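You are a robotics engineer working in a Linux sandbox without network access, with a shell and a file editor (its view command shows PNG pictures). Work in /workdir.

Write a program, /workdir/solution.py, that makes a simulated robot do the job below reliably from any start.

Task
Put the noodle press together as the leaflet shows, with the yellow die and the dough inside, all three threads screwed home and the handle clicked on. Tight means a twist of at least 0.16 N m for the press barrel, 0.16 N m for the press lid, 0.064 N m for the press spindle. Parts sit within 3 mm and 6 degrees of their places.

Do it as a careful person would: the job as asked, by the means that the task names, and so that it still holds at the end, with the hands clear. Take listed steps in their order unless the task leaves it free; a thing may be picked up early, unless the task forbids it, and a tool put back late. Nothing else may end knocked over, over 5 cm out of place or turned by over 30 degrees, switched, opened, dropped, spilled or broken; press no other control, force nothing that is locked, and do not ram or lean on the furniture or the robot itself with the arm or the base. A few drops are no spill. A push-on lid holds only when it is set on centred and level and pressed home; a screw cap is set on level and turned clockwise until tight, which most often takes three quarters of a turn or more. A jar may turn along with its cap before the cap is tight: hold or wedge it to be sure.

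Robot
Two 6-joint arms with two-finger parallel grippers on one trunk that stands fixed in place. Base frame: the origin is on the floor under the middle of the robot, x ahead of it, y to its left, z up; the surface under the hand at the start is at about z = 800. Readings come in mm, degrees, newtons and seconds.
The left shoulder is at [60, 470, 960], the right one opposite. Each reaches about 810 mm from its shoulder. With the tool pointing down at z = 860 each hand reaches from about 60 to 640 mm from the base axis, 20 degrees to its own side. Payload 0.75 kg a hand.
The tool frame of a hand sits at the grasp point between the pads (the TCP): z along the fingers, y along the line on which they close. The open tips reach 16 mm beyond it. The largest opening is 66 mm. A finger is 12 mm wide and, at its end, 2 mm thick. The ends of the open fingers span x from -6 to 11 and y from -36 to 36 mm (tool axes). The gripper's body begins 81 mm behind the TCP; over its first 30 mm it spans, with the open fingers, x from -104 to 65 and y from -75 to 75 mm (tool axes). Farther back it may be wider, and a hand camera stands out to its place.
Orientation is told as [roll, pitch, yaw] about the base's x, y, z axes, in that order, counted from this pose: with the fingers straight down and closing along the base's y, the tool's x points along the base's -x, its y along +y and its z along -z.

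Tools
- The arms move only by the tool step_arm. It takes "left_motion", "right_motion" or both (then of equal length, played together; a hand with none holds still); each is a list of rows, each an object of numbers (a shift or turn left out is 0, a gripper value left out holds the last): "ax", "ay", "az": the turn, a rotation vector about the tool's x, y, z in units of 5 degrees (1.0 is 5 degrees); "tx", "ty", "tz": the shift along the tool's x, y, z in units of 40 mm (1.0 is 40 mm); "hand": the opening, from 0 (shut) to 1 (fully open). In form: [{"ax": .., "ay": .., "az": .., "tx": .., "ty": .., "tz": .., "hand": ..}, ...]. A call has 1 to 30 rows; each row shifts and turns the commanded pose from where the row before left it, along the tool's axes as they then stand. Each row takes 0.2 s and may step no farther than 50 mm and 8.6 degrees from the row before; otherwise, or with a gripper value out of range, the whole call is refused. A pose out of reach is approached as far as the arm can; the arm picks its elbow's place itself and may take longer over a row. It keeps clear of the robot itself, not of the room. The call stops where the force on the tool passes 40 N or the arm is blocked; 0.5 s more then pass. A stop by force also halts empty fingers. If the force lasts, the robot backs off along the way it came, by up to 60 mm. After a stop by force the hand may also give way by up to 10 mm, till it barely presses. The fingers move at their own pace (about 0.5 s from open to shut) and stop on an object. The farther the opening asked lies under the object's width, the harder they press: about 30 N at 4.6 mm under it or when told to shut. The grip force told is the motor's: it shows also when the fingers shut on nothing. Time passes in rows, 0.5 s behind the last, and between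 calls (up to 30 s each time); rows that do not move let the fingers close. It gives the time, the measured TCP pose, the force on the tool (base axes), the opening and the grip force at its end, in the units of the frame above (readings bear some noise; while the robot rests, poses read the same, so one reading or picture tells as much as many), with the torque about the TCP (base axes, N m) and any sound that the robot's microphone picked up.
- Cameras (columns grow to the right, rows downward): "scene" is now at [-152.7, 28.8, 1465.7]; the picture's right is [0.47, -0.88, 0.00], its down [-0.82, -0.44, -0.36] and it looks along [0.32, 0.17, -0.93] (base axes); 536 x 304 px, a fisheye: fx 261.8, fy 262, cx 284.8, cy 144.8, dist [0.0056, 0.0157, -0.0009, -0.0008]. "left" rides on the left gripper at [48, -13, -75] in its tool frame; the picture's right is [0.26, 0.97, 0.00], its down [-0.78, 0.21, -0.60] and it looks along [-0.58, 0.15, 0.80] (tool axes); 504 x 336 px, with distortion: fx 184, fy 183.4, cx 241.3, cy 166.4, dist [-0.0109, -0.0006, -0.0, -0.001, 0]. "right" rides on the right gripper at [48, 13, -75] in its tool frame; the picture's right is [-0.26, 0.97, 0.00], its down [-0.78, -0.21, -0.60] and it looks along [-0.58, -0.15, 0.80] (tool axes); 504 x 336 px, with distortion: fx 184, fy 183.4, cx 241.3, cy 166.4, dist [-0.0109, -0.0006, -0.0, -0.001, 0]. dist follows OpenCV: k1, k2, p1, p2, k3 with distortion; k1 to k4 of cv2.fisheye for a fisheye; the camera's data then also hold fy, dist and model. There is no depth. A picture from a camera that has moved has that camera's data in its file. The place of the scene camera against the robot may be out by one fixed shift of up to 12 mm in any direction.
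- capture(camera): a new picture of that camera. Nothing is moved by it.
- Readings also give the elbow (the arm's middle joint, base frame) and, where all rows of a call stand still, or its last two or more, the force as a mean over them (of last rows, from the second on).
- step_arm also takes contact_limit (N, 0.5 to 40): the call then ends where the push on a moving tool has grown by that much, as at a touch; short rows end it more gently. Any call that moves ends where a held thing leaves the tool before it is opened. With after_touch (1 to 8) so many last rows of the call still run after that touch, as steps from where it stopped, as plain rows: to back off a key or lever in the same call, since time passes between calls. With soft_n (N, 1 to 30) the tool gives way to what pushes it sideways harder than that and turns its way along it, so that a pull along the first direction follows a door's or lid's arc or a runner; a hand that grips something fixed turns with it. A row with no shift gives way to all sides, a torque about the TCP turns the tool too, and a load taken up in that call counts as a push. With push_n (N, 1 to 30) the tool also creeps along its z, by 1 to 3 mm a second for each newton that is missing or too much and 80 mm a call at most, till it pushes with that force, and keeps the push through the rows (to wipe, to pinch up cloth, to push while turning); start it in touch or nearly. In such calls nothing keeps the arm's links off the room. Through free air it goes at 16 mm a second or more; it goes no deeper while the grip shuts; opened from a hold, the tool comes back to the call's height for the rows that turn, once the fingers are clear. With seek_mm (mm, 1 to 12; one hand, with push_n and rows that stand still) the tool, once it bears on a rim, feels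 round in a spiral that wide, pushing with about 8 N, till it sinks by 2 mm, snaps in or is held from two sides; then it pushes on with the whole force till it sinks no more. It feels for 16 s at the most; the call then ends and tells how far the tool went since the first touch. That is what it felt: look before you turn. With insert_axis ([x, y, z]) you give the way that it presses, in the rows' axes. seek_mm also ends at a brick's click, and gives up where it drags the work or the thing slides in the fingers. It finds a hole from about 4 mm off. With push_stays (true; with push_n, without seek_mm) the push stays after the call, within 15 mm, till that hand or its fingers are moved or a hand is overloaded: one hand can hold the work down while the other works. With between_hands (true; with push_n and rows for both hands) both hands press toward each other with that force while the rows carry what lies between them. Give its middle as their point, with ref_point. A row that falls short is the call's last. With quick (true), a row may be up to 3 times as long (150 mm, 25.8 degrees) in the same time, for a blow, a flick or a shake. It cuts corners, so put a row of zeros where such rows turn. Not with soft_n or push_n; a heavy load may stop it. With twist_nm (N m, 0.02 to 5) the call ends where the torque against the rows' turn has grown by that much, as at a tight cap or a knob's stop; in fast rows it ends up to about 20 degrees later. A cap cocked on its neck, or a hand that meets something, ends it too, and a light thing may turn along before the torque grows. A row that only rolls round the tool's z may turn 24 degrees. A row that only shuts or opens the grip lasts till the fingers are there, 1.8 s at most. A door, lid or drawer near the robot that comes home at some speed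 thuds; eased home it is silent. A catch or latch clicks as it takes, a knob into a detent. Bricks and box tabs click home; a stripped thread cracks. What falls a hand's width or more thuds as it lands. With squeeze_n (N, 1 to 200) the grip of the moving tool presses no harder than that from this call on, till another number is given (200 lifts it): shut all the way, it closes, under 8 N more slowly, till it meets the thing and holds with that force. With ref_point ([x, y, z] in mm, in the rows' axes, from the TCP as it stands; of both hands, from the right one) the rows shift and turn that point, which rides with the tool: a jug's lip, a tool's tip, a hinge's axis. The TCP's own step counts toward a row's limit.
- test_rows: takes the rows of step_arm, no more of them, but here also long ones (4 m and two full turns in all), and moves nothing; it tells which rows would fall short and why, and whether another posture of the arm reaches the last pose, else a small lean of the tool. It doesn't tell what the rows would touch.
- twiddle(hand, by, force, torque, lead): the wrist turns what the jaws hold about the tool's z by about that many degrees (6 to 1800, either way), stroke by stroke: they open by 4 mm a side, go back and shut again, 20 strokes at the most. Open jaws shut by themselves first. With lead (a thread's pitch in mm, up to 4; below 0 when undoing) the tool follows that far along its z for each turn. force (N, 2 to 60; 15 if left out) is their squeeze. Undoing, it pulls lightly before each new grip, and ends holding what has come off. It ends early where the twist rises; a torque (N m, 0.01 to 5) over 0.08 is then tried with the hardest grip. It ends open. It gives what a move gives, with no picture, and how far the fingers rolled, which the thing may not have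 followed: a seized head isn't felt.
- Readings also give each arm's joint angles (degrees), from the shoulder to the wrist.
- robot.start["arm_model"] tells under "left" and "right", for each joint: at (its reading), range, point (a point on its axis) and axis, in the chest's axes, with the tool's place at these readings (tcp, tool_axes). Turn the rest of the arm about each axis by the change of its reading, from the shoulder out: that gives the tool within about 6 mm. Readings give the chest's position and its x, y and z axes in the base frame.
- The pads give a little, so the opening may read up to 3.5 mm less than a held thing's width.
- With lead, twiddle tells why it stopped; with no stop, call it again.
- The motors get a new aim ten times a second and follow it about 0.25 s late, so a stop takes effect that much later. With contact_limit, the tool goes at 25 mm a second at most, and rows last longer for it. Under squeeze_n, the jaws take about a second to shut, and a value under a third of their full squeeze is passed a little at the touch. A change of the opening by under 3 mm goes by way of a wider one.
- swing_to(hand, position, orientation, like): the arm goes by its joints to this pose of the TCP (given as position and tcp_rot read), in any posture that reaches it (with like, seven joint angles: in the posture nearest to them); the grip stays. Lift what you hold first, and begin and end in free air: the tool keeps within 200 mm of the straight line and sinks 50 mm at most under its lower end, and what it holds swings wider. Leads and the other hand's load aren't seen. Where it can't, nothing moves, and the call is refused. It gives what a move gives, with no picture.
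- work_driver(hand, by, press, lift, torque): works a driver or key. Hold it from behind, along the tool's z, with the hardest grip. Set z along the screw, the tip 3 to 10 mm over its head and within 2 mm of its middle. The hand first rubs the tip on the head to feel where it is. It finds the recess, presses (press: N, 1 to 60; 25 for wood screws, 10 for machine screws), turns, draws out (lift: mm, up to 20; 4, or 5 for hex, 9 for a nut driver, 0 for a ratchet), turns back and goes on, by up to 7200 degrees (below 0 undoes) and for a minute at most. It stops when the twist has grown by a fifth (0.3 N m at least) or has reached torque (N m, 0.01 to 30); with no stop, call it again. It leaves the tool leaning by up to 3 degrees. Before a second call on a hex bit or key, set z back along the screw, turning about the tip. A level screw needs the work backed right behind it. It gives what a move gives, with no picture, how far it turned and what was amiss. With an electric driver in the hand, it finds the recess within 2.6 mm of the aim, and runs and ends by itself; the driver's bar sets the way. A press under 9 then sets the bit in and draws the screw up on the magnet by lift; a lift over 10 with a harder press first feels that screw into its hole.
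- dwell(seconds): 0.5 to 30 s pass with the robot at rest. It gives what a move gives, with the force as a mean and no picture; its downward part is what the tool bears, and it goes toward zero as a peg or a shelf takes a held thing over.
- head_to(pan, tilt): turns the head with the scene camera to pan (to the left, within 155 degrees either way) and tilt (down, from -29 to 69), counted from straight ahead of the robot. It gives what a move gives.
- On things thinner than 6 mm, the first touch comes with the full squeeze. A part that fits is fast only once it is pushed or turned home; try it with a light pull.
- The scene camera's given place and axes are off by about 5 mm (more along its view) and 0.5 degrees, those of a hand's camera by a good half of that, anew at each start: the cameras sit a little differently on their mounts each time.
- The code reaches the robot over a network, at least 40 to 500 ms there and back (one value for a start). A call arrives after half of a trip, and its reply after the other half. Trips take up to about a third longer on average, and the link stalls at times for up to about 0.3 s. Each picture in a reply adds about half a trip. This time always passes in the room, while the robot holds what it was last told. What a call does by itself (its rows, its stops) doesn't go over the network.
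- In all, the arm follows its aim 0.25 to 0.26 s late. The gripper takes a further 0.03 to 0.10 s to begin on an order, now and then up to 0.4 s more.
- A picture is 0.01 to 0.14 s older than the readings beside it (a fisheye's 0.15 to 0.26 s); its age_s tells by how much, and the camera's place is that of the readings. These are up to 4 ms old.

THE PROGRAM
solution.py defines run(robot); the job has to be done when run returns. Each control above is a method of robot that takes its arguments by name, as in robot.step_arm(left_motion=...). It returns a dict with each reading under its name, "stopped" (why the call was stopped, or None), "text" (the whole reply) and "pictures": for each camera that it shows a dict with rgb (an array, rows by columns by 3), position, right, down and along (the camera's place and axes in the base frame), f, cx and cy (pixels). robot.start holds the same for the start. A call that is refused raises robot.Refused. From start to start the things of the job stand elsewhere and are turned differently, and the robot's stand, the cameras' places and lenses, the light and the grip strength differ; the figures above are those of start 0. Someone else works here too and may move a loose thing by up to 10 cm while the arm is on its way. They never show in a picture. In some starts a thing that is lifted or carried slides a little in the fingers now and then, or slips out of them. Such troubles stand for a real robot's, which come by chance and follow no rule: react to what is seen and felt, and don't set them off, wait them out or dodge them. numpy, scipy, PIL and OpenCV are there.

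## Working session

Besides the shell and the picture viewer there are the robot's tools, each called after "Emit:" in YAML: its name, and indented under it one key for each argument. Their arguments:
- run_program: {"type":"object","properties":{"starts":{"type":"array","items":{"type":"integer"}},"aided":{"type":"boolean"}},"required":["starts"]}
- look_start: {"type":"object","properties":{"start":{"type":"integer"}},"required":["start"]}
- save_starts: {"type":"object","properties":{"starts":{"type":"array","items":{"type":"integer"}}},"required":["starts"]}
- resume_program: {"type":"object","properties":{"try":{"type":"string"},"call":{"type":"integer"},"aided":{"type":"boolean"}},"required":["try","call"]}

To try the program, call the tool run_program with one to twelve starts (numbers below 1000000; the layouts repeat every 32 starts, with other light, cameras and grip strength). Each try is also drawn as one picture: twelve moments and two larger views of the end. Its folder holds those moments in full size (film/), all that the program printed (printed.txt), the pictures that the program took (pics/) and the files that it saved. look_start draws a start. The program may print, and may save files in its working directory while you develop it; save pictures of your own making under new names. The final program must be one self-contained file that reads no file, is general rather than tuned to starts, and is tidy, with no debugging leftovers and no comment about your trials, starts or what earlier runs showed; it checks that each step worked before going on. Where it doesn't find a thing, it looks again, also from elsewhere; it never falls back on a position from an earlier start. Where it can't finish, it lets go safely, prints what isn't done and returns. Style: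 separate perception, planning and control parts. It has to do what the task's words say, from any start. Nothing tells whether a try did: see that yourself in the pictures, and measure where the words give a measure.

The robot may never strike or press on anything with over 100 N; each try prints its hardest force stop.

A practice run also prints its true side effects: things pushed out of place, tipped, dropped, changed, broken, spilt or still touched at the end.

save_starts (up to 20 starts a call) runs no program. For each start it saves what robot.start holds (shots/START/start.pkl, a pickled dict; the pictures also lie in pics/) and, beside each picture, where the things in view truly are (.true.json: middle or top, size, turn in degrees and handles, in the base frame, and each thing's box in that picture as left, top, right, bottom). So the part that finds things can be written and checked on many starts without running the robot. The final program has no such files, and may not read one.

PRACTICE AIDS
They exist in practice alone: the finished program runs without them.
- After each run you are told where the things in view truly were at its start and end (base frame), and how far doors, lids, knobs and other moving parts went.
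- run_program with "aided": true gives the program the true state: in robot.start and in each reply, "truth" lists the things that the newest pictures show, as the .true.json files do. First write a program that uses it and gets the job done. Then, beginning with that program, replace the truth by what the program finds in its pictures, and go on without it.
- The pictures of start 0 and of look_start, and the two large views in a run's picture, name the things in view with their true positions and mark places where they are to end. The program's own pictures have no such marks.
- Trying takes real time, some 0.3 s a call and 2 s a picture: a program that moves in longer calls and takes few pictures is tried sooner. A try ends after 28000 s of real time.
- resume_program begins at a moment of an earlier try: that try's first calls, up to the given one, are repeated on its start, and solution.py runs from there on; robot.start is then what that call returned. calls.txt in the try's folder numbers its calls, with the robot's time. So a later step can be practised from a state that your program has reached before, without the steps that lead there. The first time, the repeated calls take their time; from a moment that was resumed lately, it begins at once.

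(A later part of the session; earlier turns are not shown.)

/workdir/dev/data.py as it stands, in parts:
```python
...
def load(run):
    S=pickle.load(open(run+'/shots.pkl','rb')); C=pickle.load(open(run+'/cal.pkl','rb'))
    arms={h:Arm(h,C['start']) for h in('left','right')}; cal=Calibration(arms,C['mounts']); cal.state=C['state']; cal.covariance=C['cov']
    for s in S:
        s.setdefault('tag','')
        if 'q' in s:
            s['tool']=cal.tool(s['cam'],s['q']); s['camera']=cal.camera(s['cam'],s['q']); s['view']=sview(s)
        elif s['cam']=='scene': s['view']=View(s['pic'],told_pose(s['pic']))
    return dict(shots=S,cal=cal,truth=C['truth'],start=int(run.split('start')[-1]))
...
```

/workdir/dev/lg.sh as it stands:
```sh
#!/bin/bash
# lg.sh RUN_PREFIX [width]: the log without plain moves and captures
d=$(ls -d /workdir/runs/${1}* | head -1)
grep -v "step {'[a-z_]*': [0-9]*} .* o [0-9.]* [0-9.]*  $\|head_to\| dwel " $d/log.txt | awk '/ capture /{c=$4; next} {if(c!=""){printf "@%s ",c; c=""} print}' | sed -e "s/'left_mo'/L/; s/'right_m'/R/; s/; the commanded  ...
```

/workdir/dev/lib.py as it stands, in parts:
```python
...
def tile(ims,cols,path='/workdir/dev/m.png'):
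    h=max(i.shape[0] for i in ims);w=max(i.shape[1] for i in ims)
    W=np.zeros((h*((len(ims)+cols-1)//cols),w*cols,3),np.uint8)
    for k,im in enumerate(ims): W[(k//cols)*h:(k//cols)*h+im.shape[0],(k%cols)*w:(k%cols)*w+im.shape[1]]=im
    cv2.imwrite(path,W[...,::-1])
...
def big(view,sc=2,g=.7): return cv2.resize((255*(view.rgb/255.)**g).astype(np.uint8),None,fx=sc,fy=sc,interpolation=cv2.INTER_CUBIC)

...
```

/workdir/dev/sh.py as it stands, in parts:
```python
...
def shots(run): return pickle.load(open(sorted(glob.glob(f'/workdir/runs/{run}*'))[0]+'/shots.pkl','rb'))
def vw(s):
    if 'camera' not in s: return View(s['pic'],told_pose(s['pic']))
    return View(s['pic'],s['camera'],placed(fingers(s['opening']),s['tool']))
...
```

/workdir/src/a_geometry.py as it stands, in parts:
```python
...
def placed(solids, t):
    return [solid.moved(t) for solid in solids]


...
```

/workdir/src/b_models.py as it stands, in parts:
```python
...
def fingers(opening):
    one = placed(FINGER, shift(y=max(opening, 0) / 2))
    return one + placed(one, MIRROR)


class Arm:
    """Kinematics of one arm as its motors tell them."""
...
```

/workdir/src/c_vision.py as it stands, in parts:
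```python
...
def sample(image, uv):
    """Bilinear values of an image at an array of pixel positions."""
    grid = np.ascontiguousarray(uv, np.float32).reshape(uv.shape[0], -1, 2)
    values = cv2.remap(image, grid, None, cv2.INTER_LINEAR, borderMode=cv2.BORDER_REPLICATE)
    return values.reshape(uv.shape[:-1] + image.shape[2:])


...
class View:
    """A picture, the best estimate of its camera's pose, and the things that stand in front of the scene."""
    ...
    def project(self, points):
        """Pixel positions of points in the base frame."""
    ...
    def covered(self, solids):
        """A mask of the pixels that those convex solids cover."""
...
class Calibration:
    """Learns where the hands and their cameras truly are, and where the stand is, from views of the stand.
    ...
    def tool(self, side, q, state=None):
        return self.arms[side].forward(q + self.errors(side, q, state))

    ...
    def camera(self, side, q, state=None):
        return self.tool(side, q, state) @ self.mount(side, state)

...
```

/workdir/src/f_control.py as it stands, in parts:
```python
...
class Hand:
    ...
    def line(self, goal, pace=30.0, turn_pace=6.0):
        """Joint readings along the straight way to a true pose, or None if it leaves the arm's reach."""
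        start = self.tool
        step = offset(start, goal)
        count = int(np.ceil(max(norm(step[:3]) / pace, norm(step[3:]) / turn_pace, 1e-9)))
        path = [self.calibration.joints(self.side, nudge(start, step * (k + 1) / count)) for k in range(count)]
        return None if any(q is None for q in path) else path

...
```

```bash
cd /workdir; F='contact: 8} .* o [0-9.]* [0-9.]* $\|^.\{0,5\}route [0-9]'; dev/lg.sh 023_start12 200 | sed -n '/edge/,$p' | grep -v "$F" | sed 's/ at\[.*//' | head -48; echo ======; dev/lg.sh 023_start14 200 | grep 'edge\|^site\|shifting\|direct\|relay\|^find '; echo =====;  dev/lg.sh 023_start17 200 | sed -n '/carry_out spindle/,$p' | grep -v "$F" | sed 's/ at\[.*//' | head -34;  dev/lg.sh 023_start17 200 | grep 'edge\|^site\|shifting\|direct\|relay\|^find '
```

```text
__init__ edge 292 cpu0.7
find die s0.92 [336.1 65.5 808.7] t14 T[340 63 808] t0 y94 z0 cpu1.2
find lid s0.83 [386.7 -149.7 826.1] t3 T[389 -153 825] t0 y1 z10 cpu1.6
find handle s0.55 [498 -39.4 814.3] t1 T[500 -40 816] t0 y173 z0 cpu2.8
find barrel s0.73 [498 -357.9 852.6] t1 T[499 -358 850] t0 y160 z0 cpu3.5
find dough s0.59 [488.1 294.7 836.1] t8 T[494 294 835] t0 y-70 z10 cpu3.5
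find piston s0.57 [447.8 455.2 818.5] t23 T[451 452 819] t21 y-83 z-1 cpu24.6
find spindle s0.45 [483.5 -152.3 856.1] t1 T[487 -154 856] t0 y-170 z10 cpu6
find holder s0.62 [373.3 -102.7 827.9] t0 
> carry_out die t=77.6 cpu=56
site now 6.42 to [373 93] y-88 0.69 
shifting 0.17 left w43.4 lean15 tool-tilt15 hd-43 
@21 find_press s0.90 sh0.75 d[-0.3 0.1 0.3 -0.3 -0.2 0.1]
approach True [-1.8 -0.1 -0.3 0.2 -0.2 0.3] 
 #57 125.9 step {L: 6 contact: 12} [379.5 93.5 897] [-2.7 -16.6 -41.3] F [11.8 -2.8 -12] T [0.03 0.02 0.05] o 43.2 33.2 
@22 find_press s0.89 sh0.76 d[1 -3.6 0.6 0.3 -0.3 -0.5]
@24 examine die r60 s0.98 [336.8 65.1 807.3] t2 T[340 63 808] t0 y94 z0 cpu0.9
direct inf none cpu3.1
relay inf none cpu13.5
PRINT 133.2 die: there is no way to grasp it
> recover 
> carry_out die t=153.9 cpu=76
site now 0.67 stay 
@26 examine die r60 s0.98 [337.2 64.4 808.1] t2 T[340 63 808] t0 y94 z0 cpu0.9
direct 4.38 left w44 lean50 tool-tilt50 hd-15 cpu3.1
relay 4.56 left w44 lean50 tool-tilt50 hd-15 cpu13.2
@27 refine pick n1 s0.86 sh1.00 d[1.7 -1.9 0.7 -0.3 -1.6 0] 
refine pick n3 s0.94 sh1.00 d[0 0 0 -0.1 -0.2 0.1] 
approach True [-1.3 -1.4 0.3 0.5 -0.2 0.1] 
@28 refit_held die s0.83 sh0.86 d[1.5 0.2 0.3 -0.1 -2.1 -0] [328.7 60 846.5] t1 T[330 60 846] t1 y94 z37 
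> set_on die t=192.6 cpu=96
@29 refit_held die s0.68 sh0.94 d[-8 -0.6 2 0 42.1 0] [380.8 95.6 921.6] t41 T[384 94 921] t45 y146 z97 
find_large stand s0.88 [394 94.7 800.8] y-86 cpu0.5
find_press s0.88 sh0.57 d[1.3 18.7 0.9 -0.4 -0.4 2.2]
observe REJECTED 
sight rel[2.3 -17.6 114.5] t40.5 cpu1.6
> put_down 
PRINT 196.6 die: there is no room to put it down
> recover 
> carry_out die t=201.7 cpu=99
> set_on die t=201.7 cpu=99
> put_down 
PRINT 201.7 die: there is no room to put it down
> recover 
> carry_out die t=205.1 cpu=100
> set_on die t=205.1 cpu=100
> put_down 
PRINT 205.1 die: there is no room to put it down
======
__init__ edge 344 cpu0.8
find die s0.93 [361.7 286.6 805.9] t8 T[364 283 810] t8 y178 z-1 cpu1
find lid s0.88 [398.4 -130.8 824.8] t19 T[396 -133 824] t19 y111 z-3 cpu1.6
find handle s0.51 [394.2 -334.4 816.2] t3 T[389 -336 816] t0 y71 z0 cpu2.4
find barrel s0.79 [518.8 -348.7 851.6] t1 T[515 -351 850] t0 y129 z0 cpu3.3
find dough s0.91 [513.2 491.4 823.7] t3 T[518 487 825] t0 y-19 z0 cpu2.7
find piston s0.75 [623.1 161.2 813.3] t1 T[624 157 812] t0 y-129 z0 cpu3.7
find spindle s0.72 [500.1 -126.3 851.7] t0 T[496 -129 856] t0 y47 z10 cpu2.6
find holder s0.65 [450.1 -96 828.4] t2 
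site now 9.35 to [467 645] y84 1.50 cpu2.3
shifting inf none 
direct 1.30 left w44 lean15 tool-tilt8 hd169 cpu2.5
direct 1.48 right w51.2 lean50 tool-tilt50 hd-82 cpu1.3
=====
> carry_out spindle t=548.7 cpu=69
@68 examine spindle r60 s0.77 [360 -257 854.7] t0 T[350 -260 856] t0 y-98 z10 cpu0.9
direct 1.32 right w26 lean40 tool-tilt40 hd-105 cpu1.8
@69 refine pick n1 s0.75 sh1.00 d[2.4 -0.9 0.6 0.5 0.9 -0] 
refine pick n3 s0.75 sh1.00 d[-0.3 0 0.4 -0.1 -0.4 -0] 
approach True [-1.3 0.1 0.4 -0.1 -0.1 0.1] 
@70 refit_held spindle s0.71 sh0.89 d[-1.3 0 0.4 0.5 1.2 0.1] [359.3 -259.2 904] t1 T[351 -260 904] t0 y-97 z58 
> set_on spindle t=585.2 cpu=74
@71 refit_held spindle s0.68 sh0.89 d[0.6 -0.1 -0.3 0 -0.1 0] [328 91.8 1048.8] t1 T[325 88 1050] t1 y66 z204 
find_press s0.82 sh0.11 d[0.6 1.7 -4.5 0.4 -0.4 0.1]
sight rel[-2.7 -1.6 207.6] t1.4 
@72 refit_held spindle s0.70 sh0.87 d[0.4 -0.1 -0.2 0 0 0] [334.4 91.4 1040.4] t0 T[330 87 1040] t1 y65 z194 
find_press s0.79 sh0.12 d[2 2.6 -2.9 0.4 -0.6 0.9]
sight rel[3 -1.3 197.3] t0.3 
lowest_level 184 
 #236 599.5 step {R: 5 contact: 4} [335.8 75.5 1060.6] [7 -38.2 50] F [-0.4 -1 -1.4] T [0.07 -0.05 -0.01] o 24.6 28.2 STOP2: touch
 #237 600.9 step {R: 4 contact: 4} [335.9 75.4 1060.6] [7.1 -38.3 50] F [1 0.1 3.1] T [-0.06 -0.01 -0.02] o 24.6 28 STOP4: touch
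lower 192.2 (to 179) rel[3.2 -0.3 192.1] 
@73 refit_held spindle s0.68 sh0.86 d[-0.3 -0.4 0 -0.3 0.3 -0] [332.8 94.7 1035.7] t1 T[329 90 1035] t1 y67 z189 
find_press s0.75 sh0.13 d[2 2.9 -2.1 0.8 -0.6 -0.3]
sight rel[1.9 2.4 191.7] t0.6 
 #239 614.7 step {R: 2 push_n: 4 insert_: [0.67 0.01 0.74] seek_mm: 4} [335.5 72 1058.2] [7.8 -39.8 48.6] F [0.3 -0.2 -3.4] T [0.19 0.02 0.04] o 24.6 27 STOP2: it sank and bears again or is held from 
@74 refit_held spindle s0.64 sh0.83 d[-3.1 0.2 0.3 0.2 2.9 0] [331.3 91.9 1034.2] t1 T[328 87 1033] t0 y71 z187 
find_press s0.71 sh0.12 d[1.6 2.5 -1.2 1.4 -0.6 0.6]
sight rel[-0.3 0 189.5] t2 
PRINT 614.7 spindle: it does not go on
> recover 
> carry_out spindle t=617.5 cpu=76
> set_on spindle t=617.5 cpu=76
@75 refit_held spindle s0.65 sh0.88 d[2.7 0 -0.2 0.1 -1.6 0] [331.6 93.2 1057.9] t2 T[327 88 1057] t3 y71 z210 
find_press s0.82 sh0.07 d[2.2 4.9 -4.6 0.7 0.2 0]
sight rel[-1.3 -0.3 216.6] t1.5 
@76 refit_held spindle s0.67 sh0.87 d[0 0 0.1 0 -0.4 0] [331.1 95.1 1041.6] t1 T[327 90 1041] t2 y71 z194 
find_press s0.77 sh0.11 d[1.9 2.6 -2.7 0.8 -0.4 -0.3]
__init__ edge 176 cpu0.7
find die s0.97 [318.5 498.7 813.9] t18 T[321 498 808] t0 y-138 z0 cpu1.2
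find lid s0.80 [367 -129 825] t2 T[361 -132 825] t0 y-65 z10 cpu1.8
find handle s0.52 [318.1 -346.6 816.7] t11 T[307 -349 816] t0 y-19 z0 cpu3
find barrel s0.71 [574.2 -0.6 850.8] t0 T[570 -7 850] t0 y25 z0 cpu4.6
find dough s0.61 [259.2 328.3 831.6] t3 T[259 327 835] t0 y126 z10 cpu2.5
find piston s0.68 [327.1 192.1 819.6] t16 T[325 191 818] t18 y61 z-3 cpu2.6
find spindle s0.48 [359 -259 855] t1 T[350 -260 856] t0 y-98 z10 cpu6.3
find holder s0.45 [274.1 -96.3 819.8] t13 
site now 2.56 to [329 93] y1 0.00 
shifting 0.00 left w43.4 lean0 tool-tilt0 hd0 
direct 0.93 left w44 lean0 tool-tilt0 hd36 cpu2.7
direct 0.73 left w51.2 lean40 tool-tilt40 hd-45 
site now 0.01 stay 
direct 0.03 left w41 lean0 tool-tilt0 hd24 cpu0.8
direct 1.08 left w22 lean30 tool-tilt13 hd-78 cpu2.3
direct 0.48 left w26 lean40 tool-tilt40 hd-56 cpu1.2
direct 1.32 right w26 lean40 tool-tilt40 hd-105 cpu1.8
```

```bash
cd /workdir/dev; python3 sh.py 023_start13 50 51 52 53 58 86 z=55 first
```

```text
(no output)
```

View /workdir/dev/m.png

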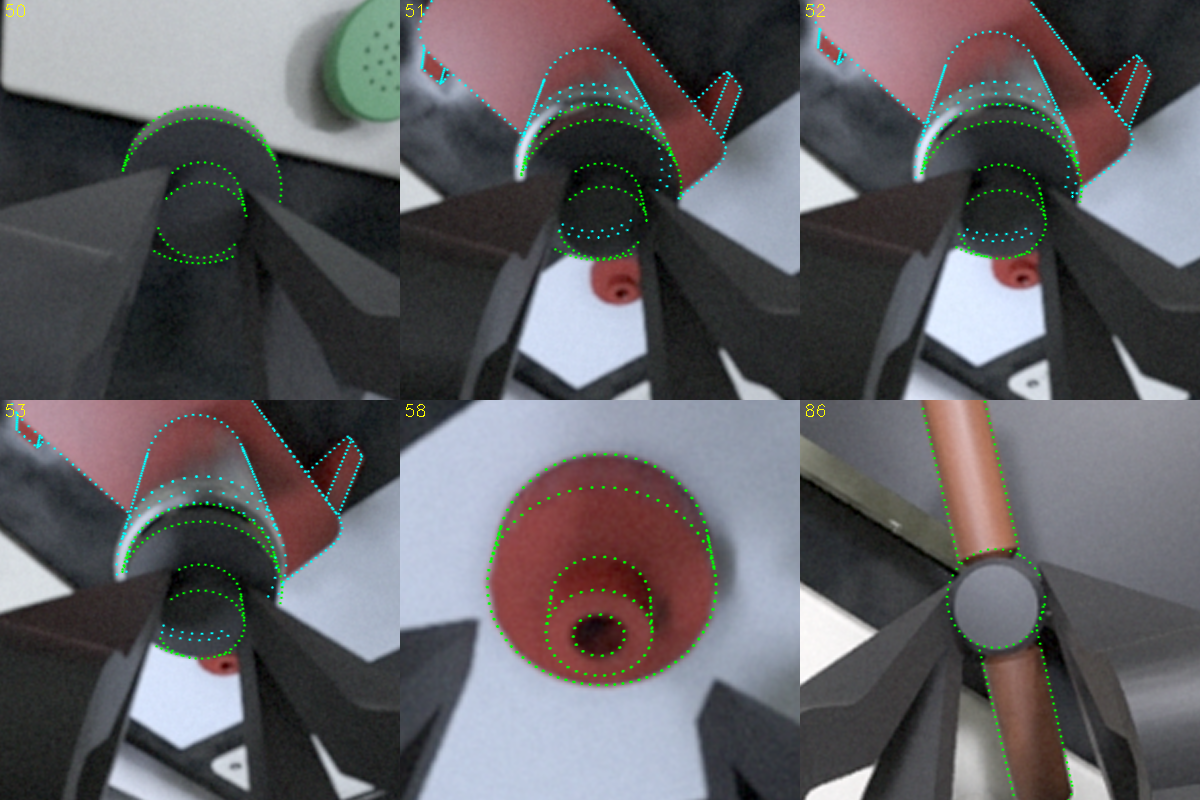

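```bash
cd /workdir; for r in 023_start12 023_start17; do grep -A16 -m1 '^shifting' runs/$r/log.txt | tail -12 | cut -c1-190; done; cd dev; cat > t5.py <<'EOF'
from sh import *
ims=[]
for r in ('023_start13','023_start14'):
    S=shots(r); C=pickle.load(open(glob.glob(f'/workdir/runs/{r}')[0]+'/cal.pkl','rb')); arms={h:Arm(h,C['start']) for h in('left','right')}; cal=Calibration(arms,C['mounts']); cal.state=C['state']
    xs=np.arange(400,0,-1.5); ys=np.arange(700,-700,-1.5)
    P=np.stack(np.meshgrid(xs,ys,[800.],indexing='ij'),-1)[:,:,0]
    L=[]
    for s in S[:21]:
        if 'q' not in s: continue
        v=View(s['pic'],cal.camera(s['cam'],s['q']),placed(fingers(66),cal.tool(s['cam'],s['q'])))
        uv=v.project(P); bad=(sample(v.covered(v.screens),uv)>0)|((uv<0)|(uv>v.size-1)).any(-1)|((P-v.eye)@v.camera[:3,2]<20)
        L.append(np.ma.array(sample(v.rgb.astype(np.float32),uv),mask=np.repeat(bad[...,None],3,2)))
    im=(255*(np.ma.median(np.ma.stack(L),0).filled(0)/255)**.6).astype(np.uint8).copy()
    for x in range(100,400,50): i=int((400-x)/1.5); cv2.line(im,(0,i),(25,i),(255,255,0)); cv2.putText(im,str(x),(26,i+4),0,.4,(255,255,0))
    for y in range(-600,700,200): i=int((700-y)/1.5); cv2.putText(im,str(y),(i,260),0,.4,(255,255,0))
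    ims.append(im)
S=shots('023_start13'); ims.append(big(vw(S[86]),1.2)); tile(ims,1)
EOF
python3 t5.py
```

```text
  #50 115.3 step {'left_mo': 2} [454.8, 99.2, 924.1] [-3.1, -16.4, -41.9] F [-4.4, 3.4, 0.0] T [0.1, 0.03, -0.02] o 61.0 0.0  
  #51 117.0 step {'left_mo': 5, 'contact': 8} [460.2, 95.3, 902.2] [-3.0, -16.5, -41.6] F [-1.0, 0.6, 1.1] T [0.08, 0.09, 0.0] o 61.0 0.0  
  #52 117.8 step {'left_mo': 1, 'contact': 8} [460.8, 95.2, 898.1] [-3.0, -16.6, -41.2] F [0.5, 0.0, 0.1] T [0.04, 0.08, 0.08] o 61.0 0.2  
  #53 118.5 step {'left_mo': 1, 'contact': 8} [462.0, 93.6, 895.1] [-3.1, -16.5, -41.7] F [-2.2, 2.9, -0.3] T [-0.06, -0.07, -0.01] o 61.0 0.0  
approach True [-1.8 -0.1 -0.3  0.2 -0.2  0.3] 
  #54 120.0 step {'left_mo': 1} [462.2, 93.5, 895.1] [-3.1, -16.5, -41.7] F [-4.1, 2.8, 2.2] T [0.1, 0.23, 0.05] o 43.2 33.3  
  #55 121.6 step {'left_mo': 5} [455.4, 99.5, 895.8] [-3.0, -13.6, -42.4] F [-3.8, 2.6, -19.8] T [-0.09, -0.21, -0.03] o 43.2 33.2  
  #56 124.2 step {'left_mo': 10} [393.5, 101.9, 896.0] [-1.9, -15.1, -38.5] F [15.4, -9.1, -10.7] T [-0.11, 0.22, 0.06] o 43.2 32.6  
  #57 125.9 step {'left_mo': 6, 'contact': 12} [379.5, 93.5, 897.0] [-2.7, -16.6, -41.3] F [11.8, -2.8, -12.0] T [0.03, 0.02, 0.05] o 43.2 33.2  
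  #58 126.9 step {'left_mo': 1} [357.2, 73.6, 917.6] [-3.7, -18.9, -44.4] F [1.2, -1.1, -1.2] T [0.05, -0.01, -0.02] o 61.2 0.0  
  #59 128.2 step {'left_mo': 4} [350.1, 82.8, 962.0] [-4.0, -19.4, -44.4] F [1.8, -0.5, -1.4] T [-0.09, 0.0, 0.02] o 61.2 0.0  
  #60 capture left 22
  #49 109.0 step {'left_mo': 2} [359.9, 43.0, 915.3] [1.6, -1.4, -59.8] F [2.0, -3.2, 1.5] T [0.12, 0.05, -0.01] o 60.8 0.1  
  #50 110.5 step {'left_mo': 4, 'contact': 8} [358.0, 43.2, 904.0] [1.8, -1.7, -59.3] F [0.5, -1.5, 1.3] T [0.05, 0.09, -0.02] o 60.8 0.1  
  #51 111.6 step {'left_mo': 3, 'contact': 8} [358.3, 42.8, 892.8] [1.7, -1.5, -59.5] F [0.3, -0.7, 1.7] T [0.12, 0.02, -0.02] o 60.8 0.1  
  #52 112.4 step {'left_mo': 1, 'contact': 8} [357.6, 43.0, 889.6] [1.1, -1.3, -59.7] F [0.1, -1.3, 1.3] T [0.05, 0.02, 0.01] o 60.8 0.1  
approach True [ 0.3 -1.2 -0.3  0.5 -0.   0.1] 
  #53 113.9 step {'left_mo': 1} [358.1, 43.4, 889.1] [1.2, -1.2, -59.7] F [-2.0, 1.4, 7.0] T [0.2, -0.38, 0.0] o 44.9 28.0  
  #54 115.5 step {'left_mo': 5} [355.1, 46.7, 894.4] [1.3, 0.9, -60.0] F [-5.2, 5.2, -18.4] T [-0.09, -0.2, -0.06] o 44.5 28.3  
  #55 117.3 step {'left_mo': 6} [327.7, 83.1, 895.2] [1.3, -0.7, -59.6] F [7.9, -11.3, -12.2] T [0.05, 0.06, -0.03] o 44.5 28.1  
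  #56 118.9 step {'left_mo': 3, 'contact': 12} [327.5, 83.8, 895.4] [1.1, -2.5, -59.6] F [5.2, -6.4, 1.6] T [0.05, 0.06, 0.09] o 44.5 28.1  
  #57 119.9 step {'left_mo': 1} [326.9, 84.4, 895.0] [1.1, -2.4, -59.8] F [2.4, -2.0, 0.3] T [-0.15, -0.07, 0.0] o 61.6 0.0  
  #58 121.6 step {'left_mo': 5} [326.0, 84.9, 949.8] [1.1, -3.2, -59.7] F [0.2, 0.2, -2.3] T [-0.03, -0.1, -0.03] o 61.6 0.0  
  #59 capture left 22
```

View /workdir/dev/m.png

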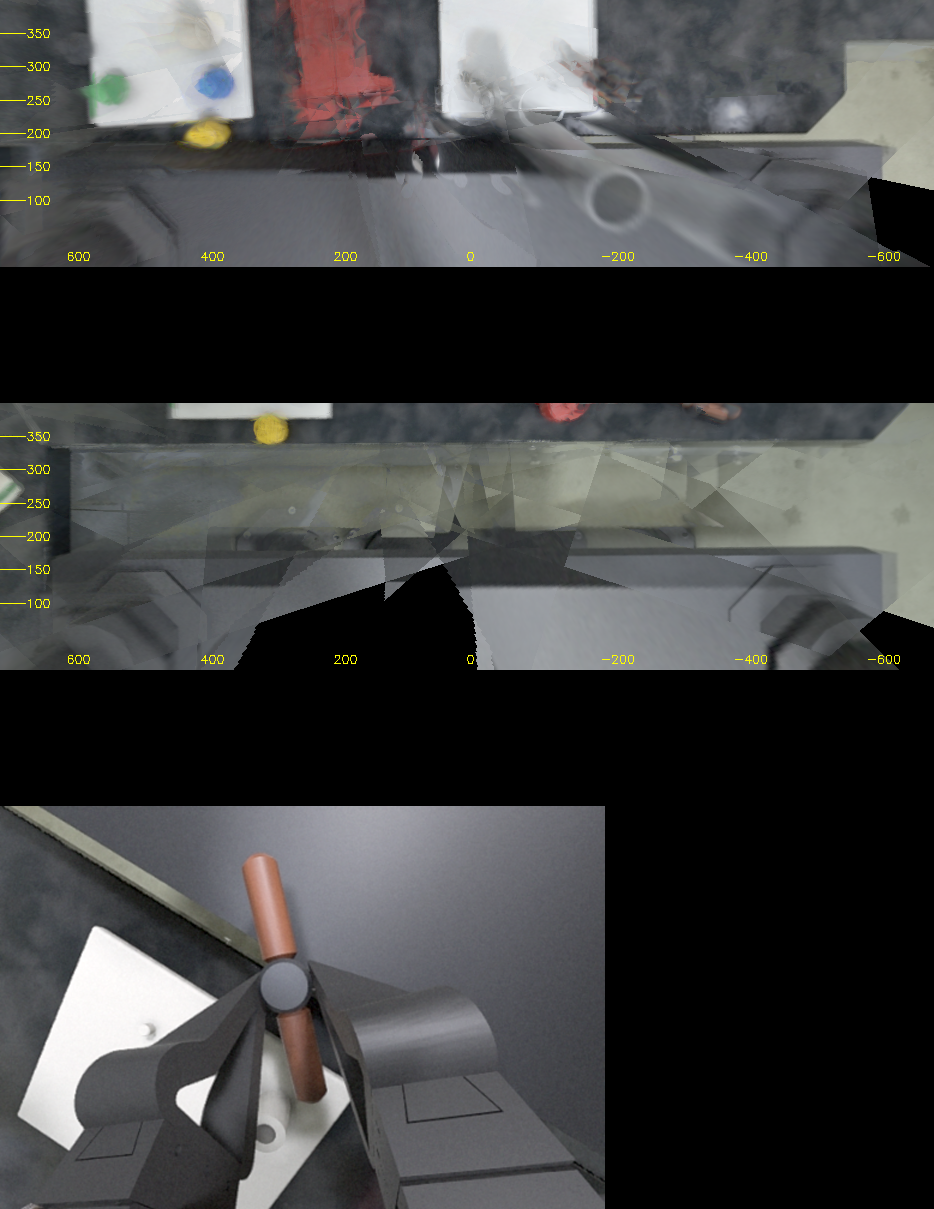

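```bash
cd /workdir; dev/lg.sh 023_start17 330 | sed -n '/carry_out spindle/,$p' | grep 'seek_mm\|^lower\|refit_held\|find_press' | sed 's/.*refit_held.*T\[/  held T[/; s/find_press.* T\[/  stand T[/; s/step.*seek_mm: 4}//; s/it sank and bears again or is held from two sides/SANK/; s/the right tool went since the first touch//' | tr '\n' ' ' | sed 's/lower/\nlower/g' | cut -c1-520; sed -n 265,272p runs/023_start13/calls.txt | cut -c1-300; ls runs/023_start13/film
```

```text
  held T[351 -260 904] t0 y-97 z58    held T[325 88 1050] t1 y66 z204    stand T[328 89 841] t0 y-3 z0    held T[330 87 1040] t1 y65 z194    stand T[328 89 841] t0 y-3 z0  
lower 192.2 (to 179) rel[3.2 -0.3 192.1]    held T[329 90 1035] t1 y67 z189    stand T[328 89 841] t0 y-3 z0   #239 614.7  [335.5 72 1058.2] [7.8 -39.8 48.6] F [0.3 -0.2 -3.4] T [0.19 0.02 0.04] o 24.6 27 STOP2: SANK{: [-1 -3 -2.3]}   held T[328 87 1033] t0 y71 z187    stand T[328 88 841] t0 y-3 z0    held T[327 88 1057] t3 y71 z210    stand T[328 89 841] t0 y-3 z0    held T[327 90 1041] t2 y71 z194    stand T[328 89 841] t0 y-3 z0  
lower 193 (to 179) rel[5.3 -1.5 192.9]    held T[331 90 1035] t2 y71 z189    stand T[328 89 841] t0 y-3 z0   #251 641.7  [337.9 77.1 1058.3] [7.1 -41 48.3] F [-2.1 -6.3 3.9] T [-0.08 -0.03 0] o 24.6 27.6 {: [-0.8 2.6 -1.4]}   held T[330 93 1035] t3 y72 z188    stand T[328 89 841] t0 y-3 z0    held T[327 90 1049] t0 y72 z203    stand T[328 89 841] t0 y-3 z0    held T[328 88 1043] t1 y72 z196    stand T[328 89 841] t0 y-3 z0  
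lower 190 (to 179) rel[2.5 -0.3 190]    held T[328 88 1033] t0 y72 z187    stand T[328 89 841] t0 y-3 z0   #264 669.8  [336.9 72.9 1054.7] [7.9 -41.1 43.1] F [0.2 -2 9.2] T [-0.19 0.12 -0.06] o 24.6 27.7 {: [-0.4 0.2 -0.4]}   held T[328 89 1033] t0 y68 z187    stand T[328 89 841] t0 y-3 z0    held T[322 90 1060] t3 y73 z214    stand T[328 89 841] t0 y-3 z0    held T[325 91 1061] t3 y72 z214    stand T[328 89 841] t0 y-3 z0    held T[325 90 1055] t1 y72 z208    stand T[328 89 841] t0 y-3 z0    held T[331 87 1038] t1
lower 192.1 (to 179) rel[3.9 0.8 192.1]    held T[328 91 1035] t2 y71 z189    stand T[328 89 841] t0 y-3 z0   #279 698.8  [339.3 78.7 1055.7] [6.9 -44 46.8] F [-0.3 -4.8 5] T [-0.18 0 -0.01] o 24.6 27.1 {: [0.6 4.2 -1.4]}   held T[330 95 1035] t2 y71 z189    stand T[328 89 841] t0 y-3 z0    held T[326 88 1048] t1 y72 z202    stand T[328 89 841] t0 y-3 z0    held T[327 88 1042] t1 y72 z196    stand T[328 89 841] t0 y-3 z0  
lower 192.8 (to 179) rel[4.2 -1.9 192.8]    held T[331 89 1035] t0 y72 z189    stand T[328 89 841] t0 y-3 z0   #291 725.8  [341.4 78.4 1054.7] [8.6 -46.1 47.8] F [-2 -6.6 4.3] T [-0.06 -0.03 0.02] o 24.6 27.1 {: [0.2 5.2 -1.5]}   held T[331 95 1035] t1 y73 z189    stand T[328 89 841] t0 y-3 z0    held T[327 88 1051] t1 y72 z205    stand T[328 89 841] t0 y-3 z0    held T[329 88 1041] t2 y72 z194    stand T[328 89 841] t0 y-3 z0  
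lower 188.9 (to 179) rel[2.4 -0.2 188.9]    held T[328 88 1033] t0 y71 z187    stand T[328 89 841] t0 y-3 z0   #303 752.7  [339.4 71.5 1050.5] [8.1 -47 41.6] F [1 -2 6.4] T [0.02 -0.12 -0.04] o 24.6 26.8 {: [-0.3 0.2 -0.3]}   held T[328 89 1033] t0 y67 z187    stand T[328 89 841] t0 y-3 z0    held T[307 6 887] t22 y168 z38  
lower -1 (to -10) rel[-0.5 0.5 -1]  
265 585.9 s step_arm
266 586.9 s step_arm
267 587.6 s step_arm
268 588.6 s step_arm
269 649.3 s twiddle
270 709.9 s twiddle
271 710.8 s step_arm
272 712.2 s step_arm
00_0s.png
01_20s.png
02_46s.png
03_73s.png
04_133s.png
05_159s.png
06_253s.png
07_308s.png
08_393s.png
09_551s.png
10_710s.png
11_871s.png
```

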